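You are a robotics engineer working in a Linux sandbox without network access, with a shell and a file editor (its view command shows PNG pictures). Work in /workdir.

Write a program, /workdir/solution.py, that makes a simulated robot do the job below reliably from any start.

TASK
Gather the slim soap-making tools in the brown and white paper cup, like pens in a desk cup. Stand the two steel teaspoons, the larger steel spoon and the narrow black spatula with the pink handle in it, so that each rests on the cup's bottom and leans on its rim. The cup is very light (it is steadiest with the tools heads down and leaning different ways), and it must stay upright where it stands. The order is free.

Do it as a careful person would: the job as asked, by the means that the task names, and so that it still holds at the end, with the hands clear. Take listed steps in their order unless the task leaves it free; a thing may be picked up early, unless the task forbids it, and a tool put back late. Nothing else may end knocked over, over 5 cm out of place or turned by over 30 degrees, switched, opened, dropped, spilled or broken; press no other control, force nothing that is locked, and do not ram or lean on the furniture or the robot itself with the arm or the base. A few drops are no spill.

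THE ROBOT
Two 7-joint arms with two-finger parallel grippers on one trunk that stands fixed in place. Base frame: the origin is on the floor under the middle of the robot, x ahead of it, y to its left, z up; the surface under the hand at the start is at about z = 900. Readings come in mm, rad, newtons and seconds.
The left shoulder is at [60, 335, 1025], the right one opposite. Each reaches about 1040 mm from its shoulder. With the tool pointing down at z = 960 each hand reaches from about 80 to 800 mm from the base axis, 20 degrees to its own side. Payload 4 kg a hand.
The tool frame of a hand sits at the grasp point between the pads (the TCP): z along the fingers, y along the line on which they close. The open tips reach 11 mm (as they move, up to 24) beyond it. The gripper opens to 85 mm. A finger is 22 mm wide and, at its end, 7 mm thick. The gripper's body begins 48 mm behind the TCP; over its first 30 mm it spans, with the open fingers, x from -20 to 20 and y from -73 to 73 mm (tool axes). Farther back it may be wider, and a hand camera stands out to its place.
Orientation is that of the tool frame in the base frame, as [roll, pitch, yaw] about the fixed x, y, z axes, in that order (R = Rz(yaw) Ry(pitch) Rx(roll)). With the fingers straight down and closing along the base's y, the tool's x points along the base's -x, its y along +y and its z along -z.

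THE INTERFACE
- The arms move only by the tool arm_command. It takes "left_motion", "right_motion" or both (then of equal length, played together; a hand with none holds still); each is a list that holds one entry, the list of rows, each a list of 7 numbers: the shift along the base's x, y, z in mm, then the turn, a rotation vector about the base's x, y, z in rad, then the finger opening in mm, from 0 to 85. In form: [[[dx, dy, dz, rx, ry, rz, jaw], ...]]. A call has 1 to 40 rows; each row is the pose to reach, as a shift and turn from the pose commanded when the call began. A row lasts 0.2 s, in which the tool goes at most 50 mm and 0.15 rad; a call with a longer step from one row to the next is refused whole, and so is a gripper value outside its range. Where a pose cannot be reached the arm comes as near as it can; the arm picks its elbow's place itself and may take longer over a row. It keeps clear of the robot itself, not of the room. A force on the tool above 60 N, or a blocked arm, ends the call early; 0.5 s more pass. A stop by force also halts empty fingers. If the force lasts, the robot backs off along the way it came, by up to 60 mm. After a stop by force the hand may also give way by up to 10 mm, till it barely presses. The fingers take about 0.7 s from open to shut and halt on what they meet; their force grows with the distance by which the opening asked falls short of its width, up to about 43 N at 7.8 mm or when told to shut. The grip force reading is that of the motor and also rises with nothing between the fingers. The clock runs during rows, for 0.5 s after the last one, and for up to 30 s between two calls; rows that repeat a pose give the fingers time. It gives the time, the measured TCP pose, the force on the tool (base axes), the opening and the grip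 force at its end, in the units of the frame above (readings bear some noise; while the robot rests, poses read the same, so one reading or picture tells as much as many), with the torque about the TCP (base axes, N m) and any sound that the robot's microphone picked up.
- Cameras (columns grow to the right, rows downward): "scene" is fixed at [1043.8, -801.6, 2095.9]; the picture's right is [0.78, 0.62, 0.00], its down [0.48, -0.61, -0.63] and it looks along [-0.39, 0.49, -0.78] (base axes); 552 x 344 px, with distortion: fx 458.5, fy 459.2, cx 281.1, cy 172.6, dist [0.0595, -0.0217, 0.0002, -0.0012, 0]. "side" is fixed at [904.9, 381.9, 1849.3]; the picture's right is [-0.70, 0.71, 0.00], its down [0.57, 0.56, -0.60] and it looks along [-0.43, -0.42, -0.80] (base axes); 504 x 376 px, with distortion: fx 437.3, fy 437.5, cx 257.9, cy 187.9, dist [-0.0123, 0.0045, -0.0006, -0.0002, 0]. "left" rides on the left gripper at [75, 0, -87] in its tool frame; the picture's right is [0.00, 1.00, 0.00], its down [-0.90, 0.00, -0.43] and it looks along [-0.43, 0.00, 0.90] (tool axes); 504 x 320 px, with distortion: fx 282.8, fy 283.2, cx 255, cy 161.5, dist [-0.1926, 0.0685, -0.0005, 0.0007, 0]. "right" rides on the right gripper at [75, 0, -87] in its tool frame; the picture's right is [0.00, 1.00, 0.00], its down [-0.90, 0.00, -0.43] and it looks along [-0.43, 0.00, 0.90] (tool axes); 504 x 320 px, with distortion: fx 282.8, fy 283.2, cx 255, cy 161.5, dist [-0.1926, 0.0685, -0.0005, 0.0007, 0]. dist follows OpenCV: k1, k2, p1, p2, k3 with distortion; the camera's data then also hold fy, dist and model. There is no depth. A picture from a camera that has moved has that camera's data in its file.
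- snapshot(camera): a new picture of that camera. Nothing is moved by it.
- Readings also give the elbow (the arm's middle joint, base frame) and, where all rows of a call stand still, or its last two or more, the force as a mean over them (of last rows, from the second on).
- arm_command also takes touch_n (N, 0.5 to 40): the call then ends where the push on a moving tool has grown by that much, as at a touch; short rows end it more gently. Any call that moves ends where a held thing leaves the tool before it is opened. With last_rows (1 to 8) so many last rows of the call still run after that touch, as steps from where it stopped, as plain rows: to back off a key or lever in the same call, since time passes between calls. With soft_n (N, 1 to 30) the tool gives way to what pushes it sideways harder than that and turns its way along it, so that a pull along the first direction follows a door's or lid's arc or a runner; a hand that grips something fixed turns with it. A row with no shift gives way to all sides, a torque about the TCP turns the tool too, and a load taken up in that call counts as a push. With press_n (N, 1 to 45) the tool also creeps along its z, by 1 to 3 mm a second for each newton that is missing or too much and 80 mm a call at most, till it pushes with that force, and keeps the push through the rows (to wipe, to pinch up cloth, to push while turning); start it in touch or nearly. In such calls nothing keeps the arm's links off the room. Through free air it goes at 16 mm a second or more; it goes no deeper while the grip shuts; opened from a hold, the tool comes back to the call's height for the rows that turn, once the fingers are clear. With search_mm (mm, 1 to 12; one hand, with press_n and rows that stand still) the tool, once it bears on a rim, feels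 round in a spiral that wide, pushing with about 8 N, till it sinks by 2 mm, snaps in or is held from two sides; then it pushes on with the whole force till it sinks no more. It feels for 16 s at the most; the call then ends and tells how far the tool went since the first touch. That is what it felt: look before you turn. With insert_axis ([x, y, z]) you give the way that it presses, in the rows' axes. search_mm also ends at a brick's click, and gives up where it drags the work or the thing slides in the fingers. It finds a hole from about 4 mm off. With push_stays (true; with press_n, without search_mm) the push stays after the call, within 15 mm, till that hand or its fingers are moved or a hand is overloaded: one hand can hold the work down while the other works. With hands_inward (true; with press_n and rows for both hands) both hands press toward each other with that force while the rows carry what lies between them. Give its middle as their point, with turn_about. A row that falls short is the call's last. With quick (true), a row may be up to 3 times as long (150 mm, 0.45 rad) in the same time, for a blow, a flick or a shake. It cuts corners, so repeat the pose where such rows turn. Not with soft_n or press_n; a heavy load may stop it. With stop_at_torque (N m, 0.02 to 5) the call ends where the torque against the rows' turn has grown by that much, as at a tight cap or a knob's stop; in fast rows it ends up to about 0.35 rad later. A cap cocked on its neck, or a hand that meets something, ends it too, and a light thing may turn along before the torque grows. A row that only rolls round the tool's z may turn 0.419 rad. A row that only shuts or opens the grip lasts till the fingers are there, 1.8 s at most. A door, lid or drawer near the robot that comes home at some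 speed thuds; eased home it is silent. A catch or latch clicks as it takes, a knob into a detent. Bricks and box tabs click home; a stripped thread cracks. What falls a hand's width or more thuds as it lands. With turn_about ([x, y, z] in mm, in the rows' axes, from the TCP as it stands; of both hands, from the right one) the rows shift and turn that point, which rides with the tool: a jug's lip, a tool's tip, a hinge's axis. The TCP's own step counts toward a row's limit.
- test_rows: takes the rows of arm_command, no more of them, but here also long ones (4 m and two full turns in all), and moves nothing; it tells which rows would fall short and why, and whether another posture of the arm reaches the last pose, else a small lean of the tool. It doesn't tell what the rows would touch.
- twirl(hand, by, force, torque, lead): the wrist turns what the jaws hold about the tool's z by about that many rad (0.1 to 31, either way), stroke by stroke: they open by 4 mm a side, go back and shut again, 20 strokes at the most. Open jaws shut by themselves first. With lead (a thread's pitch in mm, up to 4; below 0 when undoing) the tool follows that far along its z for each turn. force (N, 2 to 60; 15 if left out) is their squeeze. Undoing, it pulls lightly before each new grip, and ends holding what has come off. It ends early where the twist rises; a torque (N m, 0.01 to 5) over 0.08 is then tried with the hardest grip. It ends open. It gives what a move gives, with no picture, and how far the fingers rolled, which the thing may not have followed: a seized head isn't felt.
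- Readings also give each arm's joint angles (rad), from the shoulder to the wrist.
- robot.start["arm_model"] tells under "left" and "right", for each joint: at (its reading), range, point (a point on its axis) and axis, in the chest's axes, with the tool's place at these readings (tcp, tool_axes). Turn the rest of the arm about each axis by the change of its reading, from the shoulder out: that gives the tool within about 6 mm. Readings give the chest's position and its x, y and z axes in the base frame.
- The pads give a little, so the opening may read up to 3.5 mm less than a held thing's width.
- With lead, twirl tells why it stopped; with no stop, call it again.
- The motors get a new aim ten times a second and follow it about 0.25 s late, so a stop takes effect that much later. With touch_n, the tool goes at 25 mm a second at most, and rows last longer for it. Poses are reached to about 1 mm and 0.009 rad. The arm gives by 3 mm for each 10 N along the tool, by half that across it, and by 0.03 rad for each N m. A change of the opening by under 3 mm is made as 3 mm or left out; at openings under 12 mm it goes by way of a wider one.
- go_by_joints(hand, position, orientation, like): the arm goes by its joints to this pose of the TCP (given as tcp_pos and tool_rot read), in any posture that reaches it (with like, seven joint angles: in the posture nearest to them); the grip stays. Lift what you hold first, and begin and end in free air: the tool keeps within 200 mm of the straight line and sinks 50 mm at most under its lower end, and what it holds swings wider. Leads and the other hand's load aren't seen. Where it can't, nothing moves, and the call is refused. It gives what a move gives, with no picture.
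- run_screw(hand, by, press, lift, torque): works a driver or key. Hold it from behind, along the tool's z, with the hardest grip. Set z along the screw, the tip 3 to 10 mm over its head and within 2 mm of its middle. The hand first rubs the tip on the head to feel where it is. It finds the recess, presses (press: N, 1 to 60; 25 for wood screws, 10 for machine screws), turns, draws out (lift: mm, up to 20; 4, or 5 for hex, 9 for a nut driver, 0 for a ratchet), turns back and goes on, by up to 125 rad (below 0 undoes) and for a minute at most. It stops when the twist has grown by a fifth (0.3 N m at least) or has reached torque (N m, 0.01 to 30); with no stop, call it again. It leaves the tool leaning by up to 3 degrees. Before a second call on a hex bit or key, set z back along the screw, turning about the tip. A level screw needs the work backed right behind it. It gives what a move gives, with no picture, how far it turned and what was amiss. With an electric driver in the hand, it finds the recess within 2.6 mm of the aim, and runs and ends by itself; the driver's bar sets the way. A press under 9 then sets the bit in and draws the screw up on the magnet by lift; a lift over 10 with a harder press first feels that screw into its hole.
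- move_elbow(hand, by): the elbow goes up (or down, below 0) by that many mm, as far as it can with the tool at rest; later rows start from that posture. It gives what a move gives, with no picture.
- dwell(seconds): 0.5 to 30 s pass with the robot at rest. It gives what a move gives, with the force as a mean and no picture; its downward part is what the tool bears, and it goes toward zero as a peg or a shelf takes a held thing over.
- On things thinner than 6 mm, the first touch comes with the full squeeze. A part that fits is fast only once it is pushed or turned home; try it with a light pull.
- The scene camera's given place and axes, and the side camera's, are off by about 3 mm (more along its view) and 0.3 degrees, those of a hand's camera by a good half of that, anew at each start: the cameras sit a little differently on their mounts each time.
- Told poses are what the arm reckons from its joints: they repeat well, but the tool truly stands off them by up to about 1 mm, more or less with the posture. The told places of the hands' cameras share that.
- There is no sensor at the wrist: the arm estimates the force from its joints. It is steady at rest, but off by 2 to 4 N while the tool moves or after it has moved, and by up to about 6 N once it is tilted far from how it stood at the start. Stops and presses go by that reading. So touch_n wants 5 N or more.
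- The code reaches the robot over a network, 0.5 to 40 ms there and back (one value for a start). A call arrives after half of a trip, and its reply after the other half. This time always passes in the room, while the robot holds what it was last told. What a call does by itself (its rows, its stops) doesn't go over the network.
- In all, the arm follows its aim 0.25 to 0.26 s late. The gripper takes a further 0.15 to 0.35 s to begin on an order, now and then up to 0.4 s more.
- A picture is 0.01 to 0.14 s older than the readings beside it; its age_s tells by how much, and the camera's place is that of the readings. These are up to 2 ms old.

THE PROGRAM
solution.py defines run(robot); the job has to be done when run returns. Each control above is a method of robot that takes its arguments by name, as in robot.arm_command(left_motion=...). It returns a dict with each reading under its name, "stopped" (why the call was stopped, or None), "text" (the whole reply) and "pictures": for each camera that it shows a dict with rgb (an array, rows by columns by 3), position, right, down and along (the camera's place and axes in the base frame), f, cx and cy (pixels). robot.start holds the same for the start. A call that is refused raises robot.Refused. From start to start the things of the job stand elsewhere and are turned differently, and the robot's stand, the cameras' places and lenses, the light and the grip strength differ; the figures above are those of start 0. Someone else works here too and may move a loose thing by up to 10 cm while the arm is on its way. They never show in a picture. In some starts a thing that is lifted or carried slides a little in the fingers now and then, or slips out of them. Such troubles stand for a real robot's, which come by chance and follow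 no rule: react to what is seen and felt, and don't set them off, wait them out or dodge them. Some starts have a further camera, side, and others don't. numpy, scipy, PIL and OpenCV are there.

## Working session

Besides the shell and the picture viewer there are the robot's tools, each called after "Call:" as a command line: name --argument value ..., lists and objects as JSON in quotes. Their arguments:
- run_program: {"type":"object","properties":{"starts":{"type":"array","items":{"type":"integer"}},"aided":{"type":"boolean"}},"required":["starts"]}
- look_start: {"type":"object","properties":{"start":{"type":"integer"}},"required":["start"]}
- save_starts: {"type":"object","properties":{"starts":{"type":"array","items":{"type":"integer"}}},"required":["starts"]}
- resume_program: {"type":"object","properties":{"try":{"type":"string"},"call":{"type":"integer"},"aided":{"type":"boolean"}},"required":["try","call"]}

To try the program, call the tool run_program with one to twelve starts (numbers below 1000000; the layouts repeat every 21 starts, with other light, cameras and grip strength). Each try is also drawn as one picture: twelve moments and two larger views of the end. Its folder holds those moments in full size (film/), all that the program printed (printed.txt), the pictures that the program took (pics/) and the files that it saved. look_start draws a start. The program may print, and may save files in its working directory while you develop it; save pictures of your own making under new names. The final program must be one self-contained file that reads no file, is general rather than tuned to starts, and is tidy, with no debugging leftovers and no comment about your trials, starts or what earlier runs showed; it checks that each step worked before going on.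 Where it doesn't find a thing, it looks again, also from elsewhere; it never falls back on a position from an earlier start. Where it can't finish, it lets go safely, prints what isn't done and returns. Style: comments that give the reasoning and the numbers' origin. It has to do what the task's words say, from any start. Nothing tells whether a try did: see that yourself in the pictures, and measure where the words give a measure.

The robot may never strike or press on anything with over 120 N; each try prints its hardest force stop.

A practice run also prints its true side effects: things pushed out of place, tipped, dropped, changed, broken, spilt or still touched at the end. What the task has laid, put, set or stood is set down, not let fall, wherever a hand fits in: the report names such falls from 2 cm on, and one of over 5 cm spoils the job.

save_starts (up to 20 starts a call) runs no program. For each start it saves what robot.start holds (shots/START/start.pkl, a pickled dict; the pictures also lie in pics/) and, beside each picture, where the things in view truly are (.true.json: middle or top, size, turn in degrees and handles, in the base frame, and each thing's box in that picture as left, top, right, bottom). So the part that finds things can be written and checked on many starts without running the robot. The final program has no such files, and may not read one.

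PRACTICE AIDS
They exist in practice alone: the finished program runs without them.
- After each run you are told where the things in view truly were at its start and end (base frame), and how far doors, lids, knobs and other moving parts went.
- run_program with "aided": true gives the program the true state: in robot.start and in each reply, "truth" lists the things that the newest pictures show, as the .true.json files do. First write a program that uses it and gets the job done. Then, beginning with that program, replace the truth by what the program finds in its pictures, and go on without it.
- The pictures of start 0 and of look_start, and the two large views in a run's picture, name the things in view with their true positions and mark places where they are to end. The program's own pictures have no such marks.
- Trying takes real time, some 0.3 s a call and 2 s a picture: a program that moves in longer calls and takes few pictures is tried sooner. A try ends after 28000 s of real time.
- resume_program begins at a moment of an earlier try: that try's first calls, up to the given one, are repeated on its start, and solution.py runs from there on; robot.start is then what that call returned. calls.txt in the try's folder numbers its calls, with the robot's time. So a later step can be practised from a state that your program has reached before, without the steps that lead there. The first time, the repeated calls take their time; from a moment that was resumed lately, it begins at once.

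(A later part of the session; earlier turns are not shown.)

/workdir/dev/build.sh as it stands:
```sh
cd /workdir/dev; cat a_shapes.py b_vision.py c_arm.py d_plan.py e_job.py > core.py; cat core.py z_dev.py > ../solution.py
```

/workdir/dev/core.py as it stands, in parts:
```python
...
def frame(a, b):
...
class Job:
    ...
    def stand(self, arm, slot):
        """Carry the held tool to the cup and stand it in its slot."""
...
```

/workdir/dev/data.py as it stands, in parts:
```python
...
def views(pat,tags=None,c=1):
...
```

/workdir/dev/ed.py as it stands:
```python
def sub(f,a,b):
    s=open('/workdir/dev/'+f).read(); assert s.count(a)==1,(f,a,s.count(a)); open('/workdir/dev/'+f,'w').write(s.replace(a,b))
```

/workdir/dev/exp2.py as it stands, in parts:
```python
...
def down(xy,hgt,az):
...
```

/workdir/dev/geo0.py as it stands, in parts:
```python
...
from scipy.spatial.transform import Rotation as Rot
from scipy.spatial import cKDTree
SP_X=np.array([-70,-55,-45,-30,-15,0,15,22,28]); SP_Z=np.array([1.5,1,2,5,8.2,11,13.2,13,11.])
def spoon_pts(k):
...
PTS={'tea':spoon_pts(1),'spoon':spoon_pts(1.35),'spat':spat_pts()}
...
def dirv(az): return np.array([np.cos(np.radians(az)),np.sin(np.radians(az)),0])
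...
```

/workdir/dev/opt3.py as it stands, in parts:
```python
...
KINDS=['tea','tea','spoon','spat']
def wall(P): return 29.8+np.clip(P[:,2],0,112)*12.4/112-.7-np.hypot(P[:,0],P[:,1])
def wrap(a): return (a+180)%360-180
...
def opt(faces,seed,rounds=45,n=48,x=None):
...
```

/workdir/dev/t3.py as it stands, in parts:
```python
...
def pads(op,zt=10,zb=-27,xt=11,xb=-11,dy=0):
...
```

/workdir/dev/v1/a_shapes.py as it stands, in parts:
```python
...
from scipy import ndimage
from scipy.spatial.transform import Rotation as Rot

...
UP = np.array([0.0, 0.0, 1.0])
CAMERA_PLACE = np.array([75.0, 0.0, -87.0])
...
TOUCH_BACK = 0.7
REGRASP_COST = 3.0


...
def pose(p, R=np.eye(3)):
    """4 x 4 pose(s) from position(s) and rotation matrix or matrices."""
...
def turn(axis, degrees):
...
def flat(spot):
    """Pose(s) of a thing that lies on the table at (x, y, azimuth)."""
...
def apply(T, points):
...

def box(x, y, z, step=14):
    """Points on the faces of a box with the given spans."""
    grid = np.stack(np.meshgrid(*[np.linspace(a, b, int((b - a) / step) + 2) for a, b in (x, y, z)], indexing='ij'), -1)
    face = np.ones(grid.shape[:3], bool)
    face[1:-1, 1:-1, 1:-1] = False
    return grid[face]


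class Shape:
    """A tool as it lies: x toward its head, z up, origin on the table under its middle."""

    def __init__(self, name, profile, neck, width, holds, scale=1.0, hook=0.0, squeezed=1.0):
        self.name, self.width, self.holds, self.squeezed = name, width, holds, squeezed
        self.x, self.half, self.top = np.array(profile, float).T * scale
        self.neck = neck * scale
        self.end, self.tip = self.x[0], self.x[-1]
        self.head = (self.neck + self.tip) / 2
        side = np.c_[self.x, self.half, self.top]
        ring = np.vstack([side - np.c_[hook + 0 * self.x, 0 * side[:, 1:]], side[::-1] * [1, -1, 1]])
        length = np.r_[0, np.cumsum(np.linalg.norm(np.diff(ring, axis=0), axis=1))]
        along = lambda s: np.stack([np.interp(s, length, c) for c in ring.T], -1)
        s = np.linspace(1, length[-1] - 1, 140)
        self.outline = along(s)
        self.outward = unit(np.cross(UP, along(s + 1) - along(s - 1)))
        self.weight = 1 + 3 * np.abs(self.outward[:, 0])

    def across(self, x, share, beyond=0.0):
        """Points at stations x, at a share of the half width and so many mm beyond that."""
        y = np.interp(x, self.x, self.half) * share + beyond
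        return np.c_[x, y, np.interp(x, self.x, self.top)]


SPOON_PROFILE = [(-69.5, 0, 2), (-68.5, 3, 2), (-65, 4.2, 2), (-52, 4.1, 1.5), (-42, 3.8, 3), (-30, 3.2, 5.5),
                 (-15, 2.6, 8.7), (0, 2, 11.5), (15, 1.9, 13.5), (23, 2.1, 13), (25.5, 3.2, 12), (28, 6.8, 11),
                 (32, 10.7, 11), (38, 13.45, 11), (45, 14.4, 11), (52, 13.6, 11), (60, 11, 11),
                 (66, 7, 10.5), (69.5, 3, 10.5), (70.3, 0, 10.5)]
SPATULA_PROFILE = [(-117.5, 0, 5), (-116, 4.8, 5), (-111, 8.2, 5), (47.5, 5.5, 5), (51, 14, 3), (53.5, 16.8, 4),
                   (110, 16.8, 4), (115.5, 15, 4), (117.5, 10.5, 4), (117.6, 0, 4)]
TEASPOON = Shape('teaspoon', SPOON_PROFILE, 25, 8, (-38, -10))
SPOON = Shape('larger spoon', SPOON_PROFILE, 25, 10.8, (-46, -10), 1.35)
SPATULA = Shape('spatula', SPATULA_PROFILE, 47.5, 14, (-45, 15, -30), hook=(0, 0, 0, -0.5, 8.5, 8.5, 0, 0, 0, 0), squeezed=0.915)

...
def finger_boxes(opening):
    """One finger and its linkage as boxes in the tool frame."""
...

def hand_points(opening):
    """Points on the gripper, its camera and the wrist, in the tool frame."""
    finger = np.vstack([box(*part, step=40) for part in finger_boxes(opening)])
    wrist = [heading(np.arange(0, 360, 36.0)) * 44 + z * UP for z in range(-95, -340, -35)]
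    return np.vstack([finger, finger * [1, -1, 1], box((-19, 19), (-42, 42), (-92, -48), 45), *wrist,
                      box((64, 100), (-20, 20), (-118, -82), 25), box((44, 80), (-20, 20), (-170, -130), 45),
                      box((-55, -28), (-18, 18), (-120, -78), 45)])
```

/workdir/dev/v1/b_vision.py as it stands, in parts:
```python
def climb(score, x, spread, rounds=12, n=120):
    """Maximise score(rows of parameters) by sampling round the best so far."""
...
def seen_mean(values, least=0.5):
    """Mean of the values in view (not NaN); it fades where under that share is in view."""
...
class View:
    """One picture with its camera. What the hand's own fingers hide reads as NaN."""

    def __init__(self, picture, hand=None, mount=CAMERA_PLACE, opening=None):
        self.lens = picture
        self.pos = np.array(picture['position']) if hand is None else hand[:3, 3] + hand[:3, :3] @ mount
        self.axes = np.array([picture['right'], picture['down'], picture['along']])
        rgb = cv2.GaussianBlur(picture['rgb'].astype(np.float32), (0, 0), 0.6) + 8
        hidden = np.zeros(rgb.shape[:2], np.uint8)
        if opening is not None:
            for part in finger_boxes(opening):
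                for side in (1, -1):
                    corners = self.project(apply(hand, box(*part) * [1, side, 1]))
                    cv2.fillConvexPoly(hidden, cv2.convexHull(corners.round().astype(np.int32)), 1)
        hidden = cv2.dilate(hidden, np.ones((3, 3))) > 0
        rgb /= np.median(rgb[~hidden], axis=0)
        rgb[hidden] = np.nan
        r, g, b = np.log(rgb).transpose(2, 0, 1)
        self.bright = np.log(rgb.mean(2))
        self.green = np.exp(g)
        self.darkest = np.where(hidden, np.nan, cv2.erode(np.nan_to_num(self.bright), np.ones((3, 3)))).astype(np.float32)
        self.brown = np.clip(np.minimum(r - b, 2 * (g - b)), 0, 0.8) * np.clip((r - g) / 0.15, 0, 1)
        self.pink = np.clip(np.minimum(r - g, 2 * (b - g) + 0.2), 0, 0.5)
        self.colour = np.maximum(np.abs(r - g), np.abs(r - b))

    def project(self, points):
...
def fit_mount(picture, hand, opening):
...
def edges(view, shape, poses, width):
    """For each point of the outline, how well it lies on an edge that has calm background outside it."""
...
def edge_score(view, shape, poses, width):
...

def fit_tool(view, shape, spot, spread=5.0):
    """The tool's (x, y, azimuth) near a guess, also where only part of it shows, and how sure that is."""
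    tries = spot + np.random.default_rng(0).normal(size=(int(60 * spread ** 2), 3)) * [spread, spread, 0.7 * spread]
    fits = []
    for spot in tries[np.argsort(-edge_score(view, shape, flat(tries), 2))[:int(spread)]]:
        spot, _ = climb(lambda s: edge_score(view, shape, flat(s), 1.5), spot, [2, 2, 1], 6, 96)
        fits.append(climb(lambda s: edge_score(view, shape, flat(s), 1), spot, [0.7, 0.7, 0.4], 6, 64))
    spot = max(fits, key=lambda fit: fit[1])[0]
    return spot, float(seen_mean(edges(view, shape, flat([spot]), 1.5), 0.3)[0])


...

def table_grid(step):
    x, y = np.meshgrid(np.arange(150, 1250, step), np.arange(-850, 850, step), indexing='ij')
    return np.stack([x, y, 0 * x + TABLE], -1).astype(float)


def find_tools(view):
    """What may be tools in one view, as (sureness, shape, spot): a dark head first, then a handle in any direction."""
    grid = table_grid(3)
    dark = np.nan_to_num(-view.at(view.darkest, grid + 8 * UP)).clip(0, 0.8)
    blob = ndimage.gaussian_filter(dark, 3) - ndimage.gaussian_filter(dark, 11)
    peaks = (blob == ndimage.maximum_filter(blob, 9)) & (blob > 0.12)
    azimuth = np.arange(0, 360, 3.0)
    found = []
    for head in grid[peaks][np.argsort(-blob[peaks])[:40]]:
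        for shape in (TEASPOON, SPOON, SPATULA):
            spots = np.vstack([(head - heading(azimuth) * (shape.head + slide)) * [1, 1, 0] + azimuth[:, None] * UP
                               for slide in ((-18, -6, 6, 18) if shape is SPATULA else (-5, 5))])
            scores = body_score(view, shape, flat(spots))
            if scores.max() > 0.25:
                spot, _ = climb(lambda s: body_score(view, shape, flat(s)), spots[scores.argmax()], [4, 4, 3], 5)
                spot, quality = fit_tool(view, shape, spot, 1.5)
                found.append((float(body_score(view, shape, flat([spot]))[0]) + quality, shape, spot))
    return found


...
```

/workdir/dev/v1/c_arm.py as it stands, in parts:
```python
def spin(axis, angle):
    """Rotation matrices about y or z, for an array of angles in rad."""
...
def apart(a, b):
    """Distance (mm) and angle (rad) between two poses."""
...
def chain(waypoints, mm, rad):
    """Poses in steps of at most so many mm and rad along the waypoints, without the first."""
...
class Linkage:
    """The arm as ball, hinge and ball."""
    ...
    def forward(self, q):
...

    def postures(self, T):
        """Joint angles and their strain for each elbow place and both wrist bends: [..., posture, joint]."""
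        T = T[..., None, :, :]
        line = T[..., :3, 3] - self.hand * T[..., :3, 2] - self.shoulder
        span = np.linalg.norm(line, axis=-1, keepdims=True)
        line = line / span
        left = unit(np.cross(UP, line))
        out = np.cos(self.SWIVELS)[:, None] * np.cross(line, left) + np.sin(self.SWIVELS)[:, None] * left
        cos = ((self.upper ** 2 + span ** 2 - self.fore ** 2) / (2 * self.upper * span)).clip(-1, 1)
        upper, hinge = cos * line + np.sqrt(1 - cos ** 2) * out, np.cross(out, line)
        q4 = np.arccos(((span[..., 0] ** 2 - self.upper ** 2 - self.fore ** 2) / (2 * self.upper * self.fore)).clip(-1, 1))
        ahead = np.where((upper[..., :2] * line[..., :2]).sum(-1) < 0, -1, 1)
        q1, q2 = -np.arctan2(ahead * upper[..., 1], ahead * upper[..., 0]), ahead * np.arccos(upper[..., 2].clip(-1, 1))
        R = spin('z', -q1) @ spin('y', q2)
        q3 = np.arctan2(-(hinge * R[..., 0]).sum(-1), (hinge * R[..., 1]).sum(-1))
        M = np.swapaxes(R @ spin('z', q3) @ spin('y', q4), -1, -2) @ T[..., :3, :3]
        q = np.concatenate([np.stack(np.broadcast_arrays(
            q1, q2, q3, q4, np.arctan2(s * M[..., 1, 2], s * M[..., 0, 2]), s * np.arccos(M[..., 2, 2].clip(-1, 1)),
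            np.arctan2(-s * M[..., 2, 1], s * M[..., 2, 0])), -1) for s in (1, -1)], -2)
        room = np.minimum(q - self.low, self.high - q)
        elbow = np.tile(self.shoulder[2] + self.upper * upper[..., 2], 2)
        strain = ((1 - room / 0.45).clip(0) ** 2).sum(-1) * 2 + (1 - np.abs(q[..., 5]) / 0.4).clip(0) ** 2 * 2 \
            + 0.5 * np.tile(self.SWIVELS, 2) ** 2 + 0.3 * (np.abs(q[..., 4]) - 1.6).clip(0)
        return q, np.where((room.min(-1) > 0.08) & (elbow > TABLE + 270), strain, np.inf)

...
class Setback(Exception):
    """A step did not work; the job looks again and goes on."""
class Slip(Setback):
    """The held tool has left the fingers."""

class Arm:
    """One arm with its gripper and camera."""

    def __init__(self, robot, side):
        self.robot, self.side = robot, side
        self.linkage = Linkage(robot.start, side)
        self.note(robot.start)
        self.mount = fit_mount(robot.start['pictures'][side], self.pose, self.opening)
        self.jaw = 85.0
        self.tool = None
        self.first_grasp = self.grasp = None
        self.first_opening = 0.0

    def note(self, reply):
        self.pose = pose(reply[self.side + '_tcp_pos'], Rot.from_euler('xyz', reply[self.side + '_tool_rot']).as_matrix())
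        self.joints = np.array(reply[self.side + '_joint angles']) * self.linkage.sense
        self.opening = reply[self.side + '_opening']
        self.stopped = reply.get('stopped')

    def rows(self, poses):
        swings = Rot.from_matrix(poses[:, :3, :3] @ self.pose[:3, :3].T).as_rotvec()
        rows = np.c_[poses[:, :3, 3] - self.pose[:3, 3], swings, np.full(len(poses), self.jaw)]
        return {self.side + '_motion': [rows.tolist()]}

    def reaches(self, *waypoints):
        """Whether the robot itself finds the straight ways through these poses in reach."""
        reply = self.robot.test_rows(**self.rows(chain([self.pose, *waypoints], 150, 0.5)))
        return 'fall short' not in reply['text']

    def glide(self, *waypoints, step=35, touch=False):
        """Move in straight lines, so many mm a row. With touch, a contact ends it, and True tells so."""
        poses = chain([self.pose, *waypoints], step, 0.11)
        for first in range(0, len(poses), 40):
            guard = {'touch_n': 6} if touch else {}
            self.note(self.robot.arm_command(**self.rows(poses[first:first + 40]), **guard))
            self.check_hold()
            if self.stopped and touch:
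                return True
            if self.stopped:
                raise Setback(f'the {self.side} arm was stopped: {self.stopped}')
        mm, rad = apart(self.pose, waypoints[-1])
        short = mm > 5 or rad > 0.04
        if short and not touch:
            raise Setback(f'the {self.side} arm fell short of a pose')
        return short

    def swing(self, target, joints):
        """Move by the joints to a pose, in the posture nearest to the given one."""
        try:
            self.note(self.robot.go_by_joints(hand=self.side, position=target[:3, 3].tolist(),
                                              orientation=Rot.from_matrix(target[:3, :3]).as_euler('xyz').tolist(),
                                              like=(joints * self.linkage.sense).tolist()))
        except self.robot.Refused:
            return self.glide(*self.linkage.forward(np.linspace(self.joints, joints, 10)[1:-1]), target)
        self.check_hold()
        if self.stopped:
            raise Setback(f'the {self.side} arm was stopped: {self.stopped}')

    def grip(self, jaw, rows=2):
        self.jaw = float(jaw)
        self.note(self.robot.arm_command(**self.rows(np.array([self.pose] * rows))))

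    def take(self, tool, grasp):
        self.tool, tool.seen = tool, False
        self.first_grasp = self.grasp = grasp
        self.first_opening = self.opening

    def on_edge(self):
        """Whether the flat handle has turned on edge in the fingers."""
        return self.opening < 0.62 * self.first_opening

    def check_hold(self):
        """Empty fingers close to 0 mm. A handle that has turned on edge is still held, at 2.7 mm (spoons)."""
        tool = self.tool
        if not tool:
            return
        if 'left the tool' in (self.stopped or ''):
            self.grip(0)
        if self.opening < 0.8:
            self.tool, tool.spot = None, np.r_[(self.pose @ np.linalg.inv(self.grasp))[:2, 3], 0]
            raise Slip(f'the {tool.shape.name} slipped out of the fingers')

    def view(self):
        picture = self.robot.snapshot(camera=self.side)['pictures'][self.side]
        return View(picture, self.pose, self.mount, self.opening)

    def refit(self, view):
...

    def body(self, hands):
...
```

```bash
cd /workdir/dev; python - <<'E'
from ed import sub
# ---------- shapes
f='a_shapes.py'
sub(f,"REGRASP_COST = 3.0\n","MEET_JAW = 36\nREGRASP_COST = 3.0\n")
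sub(f,'''    def __init__(self, name, profile, neck, width, holds, scale=1.0, hook=0.0, squeezed=1.0):
        self.name, self.width, self.holds, self.squeezed = name, width, holds, squeezed
        self.x, self.half, self.top = np.array(profile, float).T * scale
        self.neck = neck * scale
        self.end, self.tip = self.x[0], self.x[-1]
''','''    def __init__(self, name, profile, neck, balance, width, thick, hold, over, scale=1.0, hook=0.0, squeezed=1.0):
        self.name, self.width, self.thick, self.over, self.squeezed = name, width, thick, over, squeezed
        self.x, self.half, self.top = np.array(profile, float).T * scale
        self.neck, self.balance = neck * scale, balance * scale
        self.end, self.tip = self.x[0], self.x[-1]
        self.hold = pose([self.end + hold[0], 0, hold[1]], turn('y', np.array(hold[2])))
        self.rests = [np.eye(4)]
        if profile is SPOON_PROFILE:
            self.rests.append(pose(14.4 * scale * UP, turn('y', np.array(3.5)) @ turn('x', np.array(180.0))))
''')
sub(f,'''TEASPOON = Shape('teaspoon', SPOON_PROFILE, 25, 8, (-38, -10))
SPOON = Shape('larger spoon', SPOON_PROFILE, 25, 10.8, (-46, -10), 1.35)
SPATULA = Shape('spatula', SPATULA_PROFILE, 47.5, 14, (-45, 15, -30), hook=''','''TEASPOON = Shape('teaspoon', SPOON_PROFILE, 25, 5, 6.2, 3.5, (11, 1, -2.5), 8)
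SPOON = Shape('larger spoon', SPOON_PROFILE, 25, 5, 6.6, 3.7, (22, 1, -2.7), 12, 1.35)
SPATULA = Shape('spatula', SPATULA_PROFILE, 47.5, 20, 12.5, 8, (32, 4, 0), 14, hook=''')
sub(f,'''def hand_points(opening):
    """Points on the gripper, its camera and the wrist, in the tool frame."""
    finger = np.vstack([box(*part, step=40) for part in finger_boxes(opening)])''','''def hand_points(opening, step=40):
    """Points on the gripper, its camera and the wrist, in the tool frame."""
    finger = np.vstack([box(*part, step) for part in finger_boxes(opening)])''')
sub(f,"from scipy.spatial.transform","from scipy.spatial import cKDTree\nfrom scipy.spatial.transform")
sub(f,'''def box(x, y, z, step=14):''','''def backed(hand, mm):
    """A hand's pose drawn back along its fingers."""
    return hand @ pose(-mm * UP)


def rod_distance(points, a, b, radius):
    share = ((points - a) @ (b - a) / ((b - a) @ (b - a))).clip(0, 1)
    return np.linalg.norm(points - a - share[..., None] * (b - a), axis=-1) - radius


def box(x, y, z, step=14):''')

# ---------- vision
f='b_vision.py'
sub(f,'''def __init__(self, picture, hand=None, mount=CAMERA_PLACE, opening=None):''','''def __init__(self, picture, hand=None, mount=CAMERA_PLACE, fingers=()):''')
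sub(f,'''        if opening is not None:
            for part in finger_boxes(opening):
                for side in (1, -1):
                    corners = self.project(apply(hand, box(*part) * [1, side, 1]))''','''        for place, opening in fingers:
            for part in finger_boxes(opening):
                for side in (1, -1):
                    corners = self.project(apply(place, box(*part) * [1, side, 1]))''')
s=open(f).read(); a=s.index('def fit_tool('); b=s.index('def table_grid')
s=s[:a]+'''def fit_tool(view, shape, rest, spot, spread=5.0):
    """The tool's (x, y, azimuth) near a guess, also where only part of it shows, and how sure that is."""
    score = lambda spots, width: edge_score(view, shape, flat(spots) @ rest, width)
    tries = spot + np.random.default_rng(0).normal(size=(int(60 * spread ** 2), 3)) * [spread, spread, 0.7 * spread]
    fits = []
    for spot in tries[np.argsort(-score(tries, 2))[:int(spread)]]:
        spot, _ = climb(lambda spots: score(spots, 1.5), spot, [2, 2, 1], 6, 96)
        fits.append(climb(lambda spots: score(spots, 1), spot, [0.7, 0.7, 0.4], 6, 64))
    spot = max(fits, key=lambda fit: fit[1])[0]
    return spot, float(seen_mean(edges(view, shape, flat([spot]) @ rest, 1.5), 0.3)[0])


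def fit_rest(views, shape, spot):
    """Whether a spoon lies face up or down, by the parallax between views: its (rest, spot)."""
    fits = []
    for rest in shape.rests:
        place = fit_tool(views[-1], shape, rest, spot)[0]
        for width in (2.5, 1.5):
            place, fit = climb(lambda spots: sum(edge_score(view, shape, flat(spots) @ rest, width) for view in views),
                               place, [width, width, width / 2], 6, 96)
        fits.append((fit, rest, place))
    return max(fits, key=lambda fit: fit[0])[1:]


def fit_held(view, shape, hand, grasp, play):
    """The grasp as a view shows it. Play is how far the tool tends to shift along and turn about its axes, at the pads."""
    pivot = pose(apply(grasp, np.array([[0, 0, 14]]))[0])
    play = np.array(play, float)

    def grasps(x):
        x = x * play
        return pivot @ pose(x[:, :3], Rot.from_rotvec(x[:, 3:], degrees=True).as_matrix()) @ np.linalg.inv(pivot) @ grasp

    def score(x):
        poses = hand @ np.linalg.inv(grasps(x)) @ np.diag([1, shape.squeezed, 1, 1])
        return edge_score(view, shape, poses, width) - 0.01 * (x ** 2).sum(1)

    x = np.zeros(6)
    for width, share in ((3, 1.2), (1.8, 0.5), (1, 0.25)):
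        x, _ = climb(score, x, [share] * 6, 10, 160)
    return grasps(x[None])[0]


'''+s[b:]
s=s.replace("fit_tool(view, shape, spot, 1.5)","fit_tool(view, shape, shape.rests[0], spot, 1.5)")
open(f,'w').write(s)

# ---------- arm
f='c_arm.py'
sub(f,'''    def postures(self, T):''','''    def elbow(self, q):
        return self.shoulder + self.upper * (spin('z', -q[..., 0]) @ spin('y', q[..., 1]))[..., 2]

    def postures(self, T):''')
s=open(f).read(); a=s.index('class Arm:')
s=s[:a]+'''class Arm:
    """One arm with its gripper and camera."""

    def __init__(self, robot, side):
        self.robot, self.side = robot, side
        self.other = None
        self.linkage = Linkage(robot.start, side)
        self.note(robot.start)
        self.mount = fit_mount(robot.start['pictures'][side], self.pose, self.opening)
        self.jaw = 85.0
        self.tool = None
        self.first_grasp = self.grasp = self.rest = None
        self.first_opening = 0.0

    def note(self, reply):
        self.pose = pose(reply[self.side + '_tcp_pos'], Rot.from_euler('xyz', reply[self.side + '_tool_rot']).as_matrix())
        self.joints = np.array(reply[self.side + '_joint angles']) * self.linkage.sense
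        self.opening = reply[self.side + '_opening']

    def digest(self, reply):
        """Take in the readings of both arms and check their holds; tells why the call was stopped, if it was."""
        stopped = reply.get('stopped') or ''
        if 'left the tool' in stopped:
            reply = self.robot.dwell(seconds=1)
        for arm in (self, self.other):
            arm.note(reply)
        for arm in (self, self.other):
            arm.check_hold()
        return stopped

    def rows(self, poses):
        swings = Rot.from_matrix(poses[:, :3, :3] @ self.pose[:3, :3].T).as_rotvec()
        rows = np.c_[poses[:, :3, 3] - self.pose[:3, 3], swings, np.full(len(poses), self.jaw)]
        return {self.side + '_motion': [rows.tolist()]}

    def reaches(self, *waypoints):
        """Whether the robot itself finds the straight ways through these poses in reach."""
        reply = self.robot.test_rows(**self.rows(chain([self.pose, *waypoints], 150, 0.5)))
        return 'fall short' not in reply['text']

    def glide(self, *waypoints, step=35, touch=False):
        """Move in straight lines, so many mm a row. With touch, a contact ends it, and True tells so."""
        poses = chain([self.pose, *waypoints], step, 0.11)
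        for first in range(0, len(poses), 40):
            guard = {'touch_n': 6} if touch else {}
            stopped = self.digest(self.robot.arm_command(**self.rows(poses[first:first + 40]), **guard))
            if stopped and touch:
                return True
            if stopped:
                raise Setback(f'the {self.side} arm was stopped: {stopped}')
        mm, rad = apart(self.pose, waypoints[-1])
        short = mm > 5 or rad > 0.04
        if short and not touch:
            raise Setback(f'the {self.side} arm fell short of a pose')
        return short

    def swing(self, target, joints):
        """Move by the joints to a pose, in the posture nearest to the given one."""
        try:
            reply = self.robot.go_by_joints(hand=self.side, position=target[:3, 3].tolist(),
                                            orientation=Rot.from_matrix(target[:3, :3]).as_euler('xyz').tolist(),
                                            like=(joints * self.linkage.sense).tolist())
        except self.robot.Refused:
            return self.glide(*self.linkage.forward(np.linspace(self.joints, joints, 10)[1:-1]), target)
        stopped = self.digest(reply)
        if stopped:
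            raise Setback(f'the {self.side} arm was stopped: {stopped}')

    def grip(self, jaw, rows=2):
        self.jaw = float(jaw)
        self.digest(self.robot.arm_command(**self.rows(np.array([self.pose] * rows))))

    def take(self, tool, grasp, rest):
        """Note a hold: the hand's pose in the tool's frame, and how the tool would lie if this hand laid it down."""
        self.tool, tool.seen = tool, False
        self.first_grasp = self.grasp = grasp
        self.rest, self.first_opening = rest, self.opening

    def on_edge(self):
        """Whether the flat handle has turned on edge in the fingers."""
        return self.opening < 0.62 * self.first_opening

    def check_hold(self):
        """Empty fingers close to 0 mm. A handle that has turned on edge is still held, at 2.7 mm (spoons)."""
        tool = self.tool
        if tool and self.opening < 0.8:
            tool.spot, self.tool = np.r_[self.tool_pose()[:2, 3], 0], None
            raise Slip(f'the {tool.shape.name} slipped out of the fingers')

    def tool_pose(self):
        return self.pose @ np.linalg.inv(self.grasp)

    def view(self, *hiding):
        """A new picture, in which the fingers of this and the given arms are masked."""
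        picture = self.robot.snapshot(camera=self.side)['pictures'][self.side]
        return View(picture, self.pose, self.mount, [(arm.pose, arm.opening) for arm in (self, *hiding)])

    def refit(self, view, play):
        self.grasp = fit_held(view, self.tool.shape, self.pose, self.first_grasp, play)

    def body(self, hands):
        """Points of the hand and of what it holds, at the given poses of the hand."""
        points = hand_points(self.opening)
        if self.tool:
            points = np.vstack([points, apply(np.linalg.inv(self.grasp), self.tool.shape.outline[::4])])
        return apply(hands, points)

    def distance(self, points, hand=None):
        """The least distance of each set of points from this arm and what it holds, now or with the hand at a pose."""
        hand, g = self.pose if hand is None else hand, self.opening / 2
        rods = [((0, -g - 3, 10), (0, g + 3, 10), 16), ((0, -g - 10, -20), (0, g + 10, -20), 22), ((0, -48, -55), (0, 48, -55), 27),
                ((0, 0, -90), (0, 0, -self.linkage.hand), 48), ((82, 0, -100), (60, 0, -150), 32)]
        rods = [(*apply(hand, np.array([a, b], float)), radius) for a, b, radius in rods]
        elbow = self.linkage.elbow(self.joints)
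        rods += [(rods[3][1], elbow, 52), (elbow, self.linkage.shoulder, 55)]
        if self.tool:
            rods += self.tool.shape.rods(hand @ np.linalg.inv(self.grasp))
        return np.min([rod_distance(points, *rod) for rod in rods], 0).min(-1)
'''
open(f,'w').write(s)
sub('a_shapes.py','''        return np.c_[x, y, np.interp(x, self.x, self.top)]
''','''        return np.c_[x, y, np.interp(x, self.x, self.top)]

    def rods(self, T):
        """Handle and head at a pose, each as (end, end, radius)."""
        head = self.half.max()
        a, b, c, d = apply(T, self.across(np.array([self.end + 4, self.neck, self.neck + head, self.tip - head]), 0))
        return [(a, b, self.half[2] + 2), (c, d, head)]
''')
E
```

```text
(no output)
```

```bash
cd /workdir/dev; cat > opt4.py <<'E'
import sys
from opt3 import *
def ev2(x,share,show=False):
    x=x.reshape(4,4); stand=[]; cl=[]; pen=0; rows=[]
    for i,(k,(fx,fy,lean,tw)) in enumerate(zip(KINDS,x)):
        P,r=PTS[k]; psi=lean+tw; s={'tea':1,'spoon':1.35}.get(k); tip=np.array([70*s,0,10*s]) if s else np.array([117.5,0,2.5])
        p,R=place(k,(fx,fy),lean,psi,0,0); F=P@R.T+p
        p2,R2=place(k,(fx,fy),lean,psi,9 if k=='tea' else 5,1); G=P@R2.T+p2
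        R0=np.c_[[0,0,-1],np.cross(-dirv(psi),[0,0,-1]),-dirv(psi)]
        nl=np.arcsin(-R2[:,0]@dirv(psi))*share[i]; R0=R0@Rot.from_rotvec([0,-nl,0]).as_matrix()
        U=(P-tip)@R0.T+[fx,fy,0]; U[:,2]+=6+r-U[:,2].min()
        w=min((wall(X[X[:,2]<70])-r).min() for X in (G,U)); wf=(wall(F[F[:,2]<92])-r).min()
        d=dh=e=20
        if stand:
            S=np.vstack([s for s,_ in stand]); rs=np.concatenate([np.full(len(s),q) for s,q in stand])
            Gl=U[U[:,2]<150]; dx=Gl[:,None,0]-S[None,:,0]; dy=Gl[:,None,1]-S[None,:,1]; dz=Gl[:,None,2]-S[None,:,2]; h=dx*dx+dy*dy
            d=(np.sqrt(h+np.maximum(dz,0)**2)-rs-r).min(); dh=(np.sqrt(h+np.maximum(dz+20,0)**2)-rs-r).min()
            e=(np.linalg.norm(F[:,None]-S[None],axis=-1)-rs-r).min()
        rim=41.5*dirv(lean)[:2]-[fx,fy]; ln=np.degrees(np.arctan2(np.linalg.norm(rim),106)); skew=abs(wrap(np.degrees(np.arctan2(rim[1],rim[0]))-lean))
        pen+=max(0,12.5-ln)+max(0,.3-wf)+.2*max(0,skew-10)+(.2*max(0,abs(tw)-12) if k!='spat' else 0)
        a=wrap(2*(psi+90-(27 if i<2 else -27)))/2; pen+=.2*max(0,abs(a)-22)
        cl+=[d,dh-2,e+2,w*1.5]; stand.append((F,r)); rows.append(f'{k} foot({fx:.1f},{fy:.1f}) lean {wrap(lean):.0f} back {wrap(psi):.0f} dev {a:.0f} ln {ln:.0f} d {d:.1f} high {dh:.1f} end {e:.1f} w {w:.1f} wf {wf:.1f}')
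    cl=np.array(cl); s=-np.log(np.exp(-cl*1.2).sum())/1.2-pen
    if show: print(share,'score %.2f pen %.2f'%(s,pen)); print('   '+'\n   '.join(rows),flush=True)
    return s
import opt3; opt3.ev=ev2
if __name__=='__main__':
    for sh in eval(sys.argv[1]):
        res=[opt3.opt(sh,0,50,48,np.array([10.7,-13.1,-52,8,-8.7,-9.4,-96,12,.8,8.8,62,12,*sp],float)) for sp in ([5,1,175,-92],[-5,1,-5,-90],[0,1,-140,45],[0,1,130,-50])]
        res.sort(key=lambda r:-r[0]); print([round(float(r[0]),1) for r in res])
        for r in res[:2]: ev2(r[1],sh,True)
E
export OMP_NUM_THREADS=1; (timeout 570 python opt4.py "[(0,0,0,0)]" > o1.txt &  timeout 570 python opt4.py "[(1,1,1,0)]" > o2.txt; wait); cat o1.txt o2.txt
```

```text
[3.9, 3.6, 3.6, 3.5]
(0, 0, 0, 0) score 3.88 pen 0.00
   tea foot(8.7,-13.8) lean -50 back -46 dev 17 ln 14 d 20.0 high 20.0 end 20.0 w 3.7 wf 1.9
   tea foot(-6.1,-7.1) lean -92 back -84 dev -21 ln 18 d 7.5 high 7.5 end 3.6 w 8.6 wf 7.4
   spoon foot(-0.0,9.0) lean 73 back 82 dev 19 ln 17 d 12.1 high 15.6 end 14.9 w 3.4 wf 2.0
   spat foot(-8.5,1.9) lean -12 back -96 dev 21 ln 25 d 5.1 high 8.4 end 4.7 w 4.4 wf 2.7
(0, 0, 0, 0) score 3.60 pen 0.00
   tea foot(5.0,-15.6) lean -64 back -57 dev 6 ln 13 d 20.0 high 20.0 end 20.0 w 3.5 wf 1.7
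   tea foot(-6.0,-5.8) lean -89 back -84 dev -21 ln 19 d 7.3 high 7.3 end 3.8 w 9.5 wf 6.9
   spoon foot(-1.1,9.5) lean 72 back 83 dev 20 ln 17 d 13.5 high 17.1 end 14.0 w 3.3 wf 1.8
   spat foot(6.9,1.2) lean 163 back 84 dev 21 ln 24 d 4.5 high 7.8 end 4.7 w 5.4 wf 1.9
[3.5, 3.2, 3.1, 3.0]
(1, 1, 1, 0) score 3.51 pen 0.01
   tea foot(11.7,-12.1) lean -43 back -44 dev 19 ln 13 d 20.0 high 20.0 end 20.0 w 3.3 wf 1.5
   tea foot(-6.6,-6.4) lean -93 back -84 dev -21 ln 18 d 6.4 high 6.8 end 4.6 w 8.0 wf 7.3
   spoon foot(0.5,8.7) lean 71 back 81 dev 18 ln 17 d 13.4 high 16.2 end 13.4 w 3.5 wf 2.2
   spat foot(-8.2,2.0) lean -14 back -96 dev 21 ln 25 d 4.6 high 7.9 end 3.8 w 4.7 wf 2.7
(1, 1, 1, 0) score 3.22 pen 0.02
   tea foot(10.7,-13.2) lean -42 back -48 dev 15 ln 13 d 20.0 high 20.0 end 20.0 w 3.3 wf 1.5
   tea foot(-6.7,-6.1) lean -94 back -85 dev -22 ln 18 d 5.8 high 6.7 end 3.9 w 8.1 wf 7.3
   spoon foot(3.3,8.2) lean 82 back 84 dev 21 ln 17 d 13.5 high 16.3 end 13.7 w 3.1 wf 1.8
   spat foot(0.6,1.3) lean -148 back -97 dev 20 ln 22 d 4.4 high 7.4 end 3.9 w 3.9 wf 0.5
```

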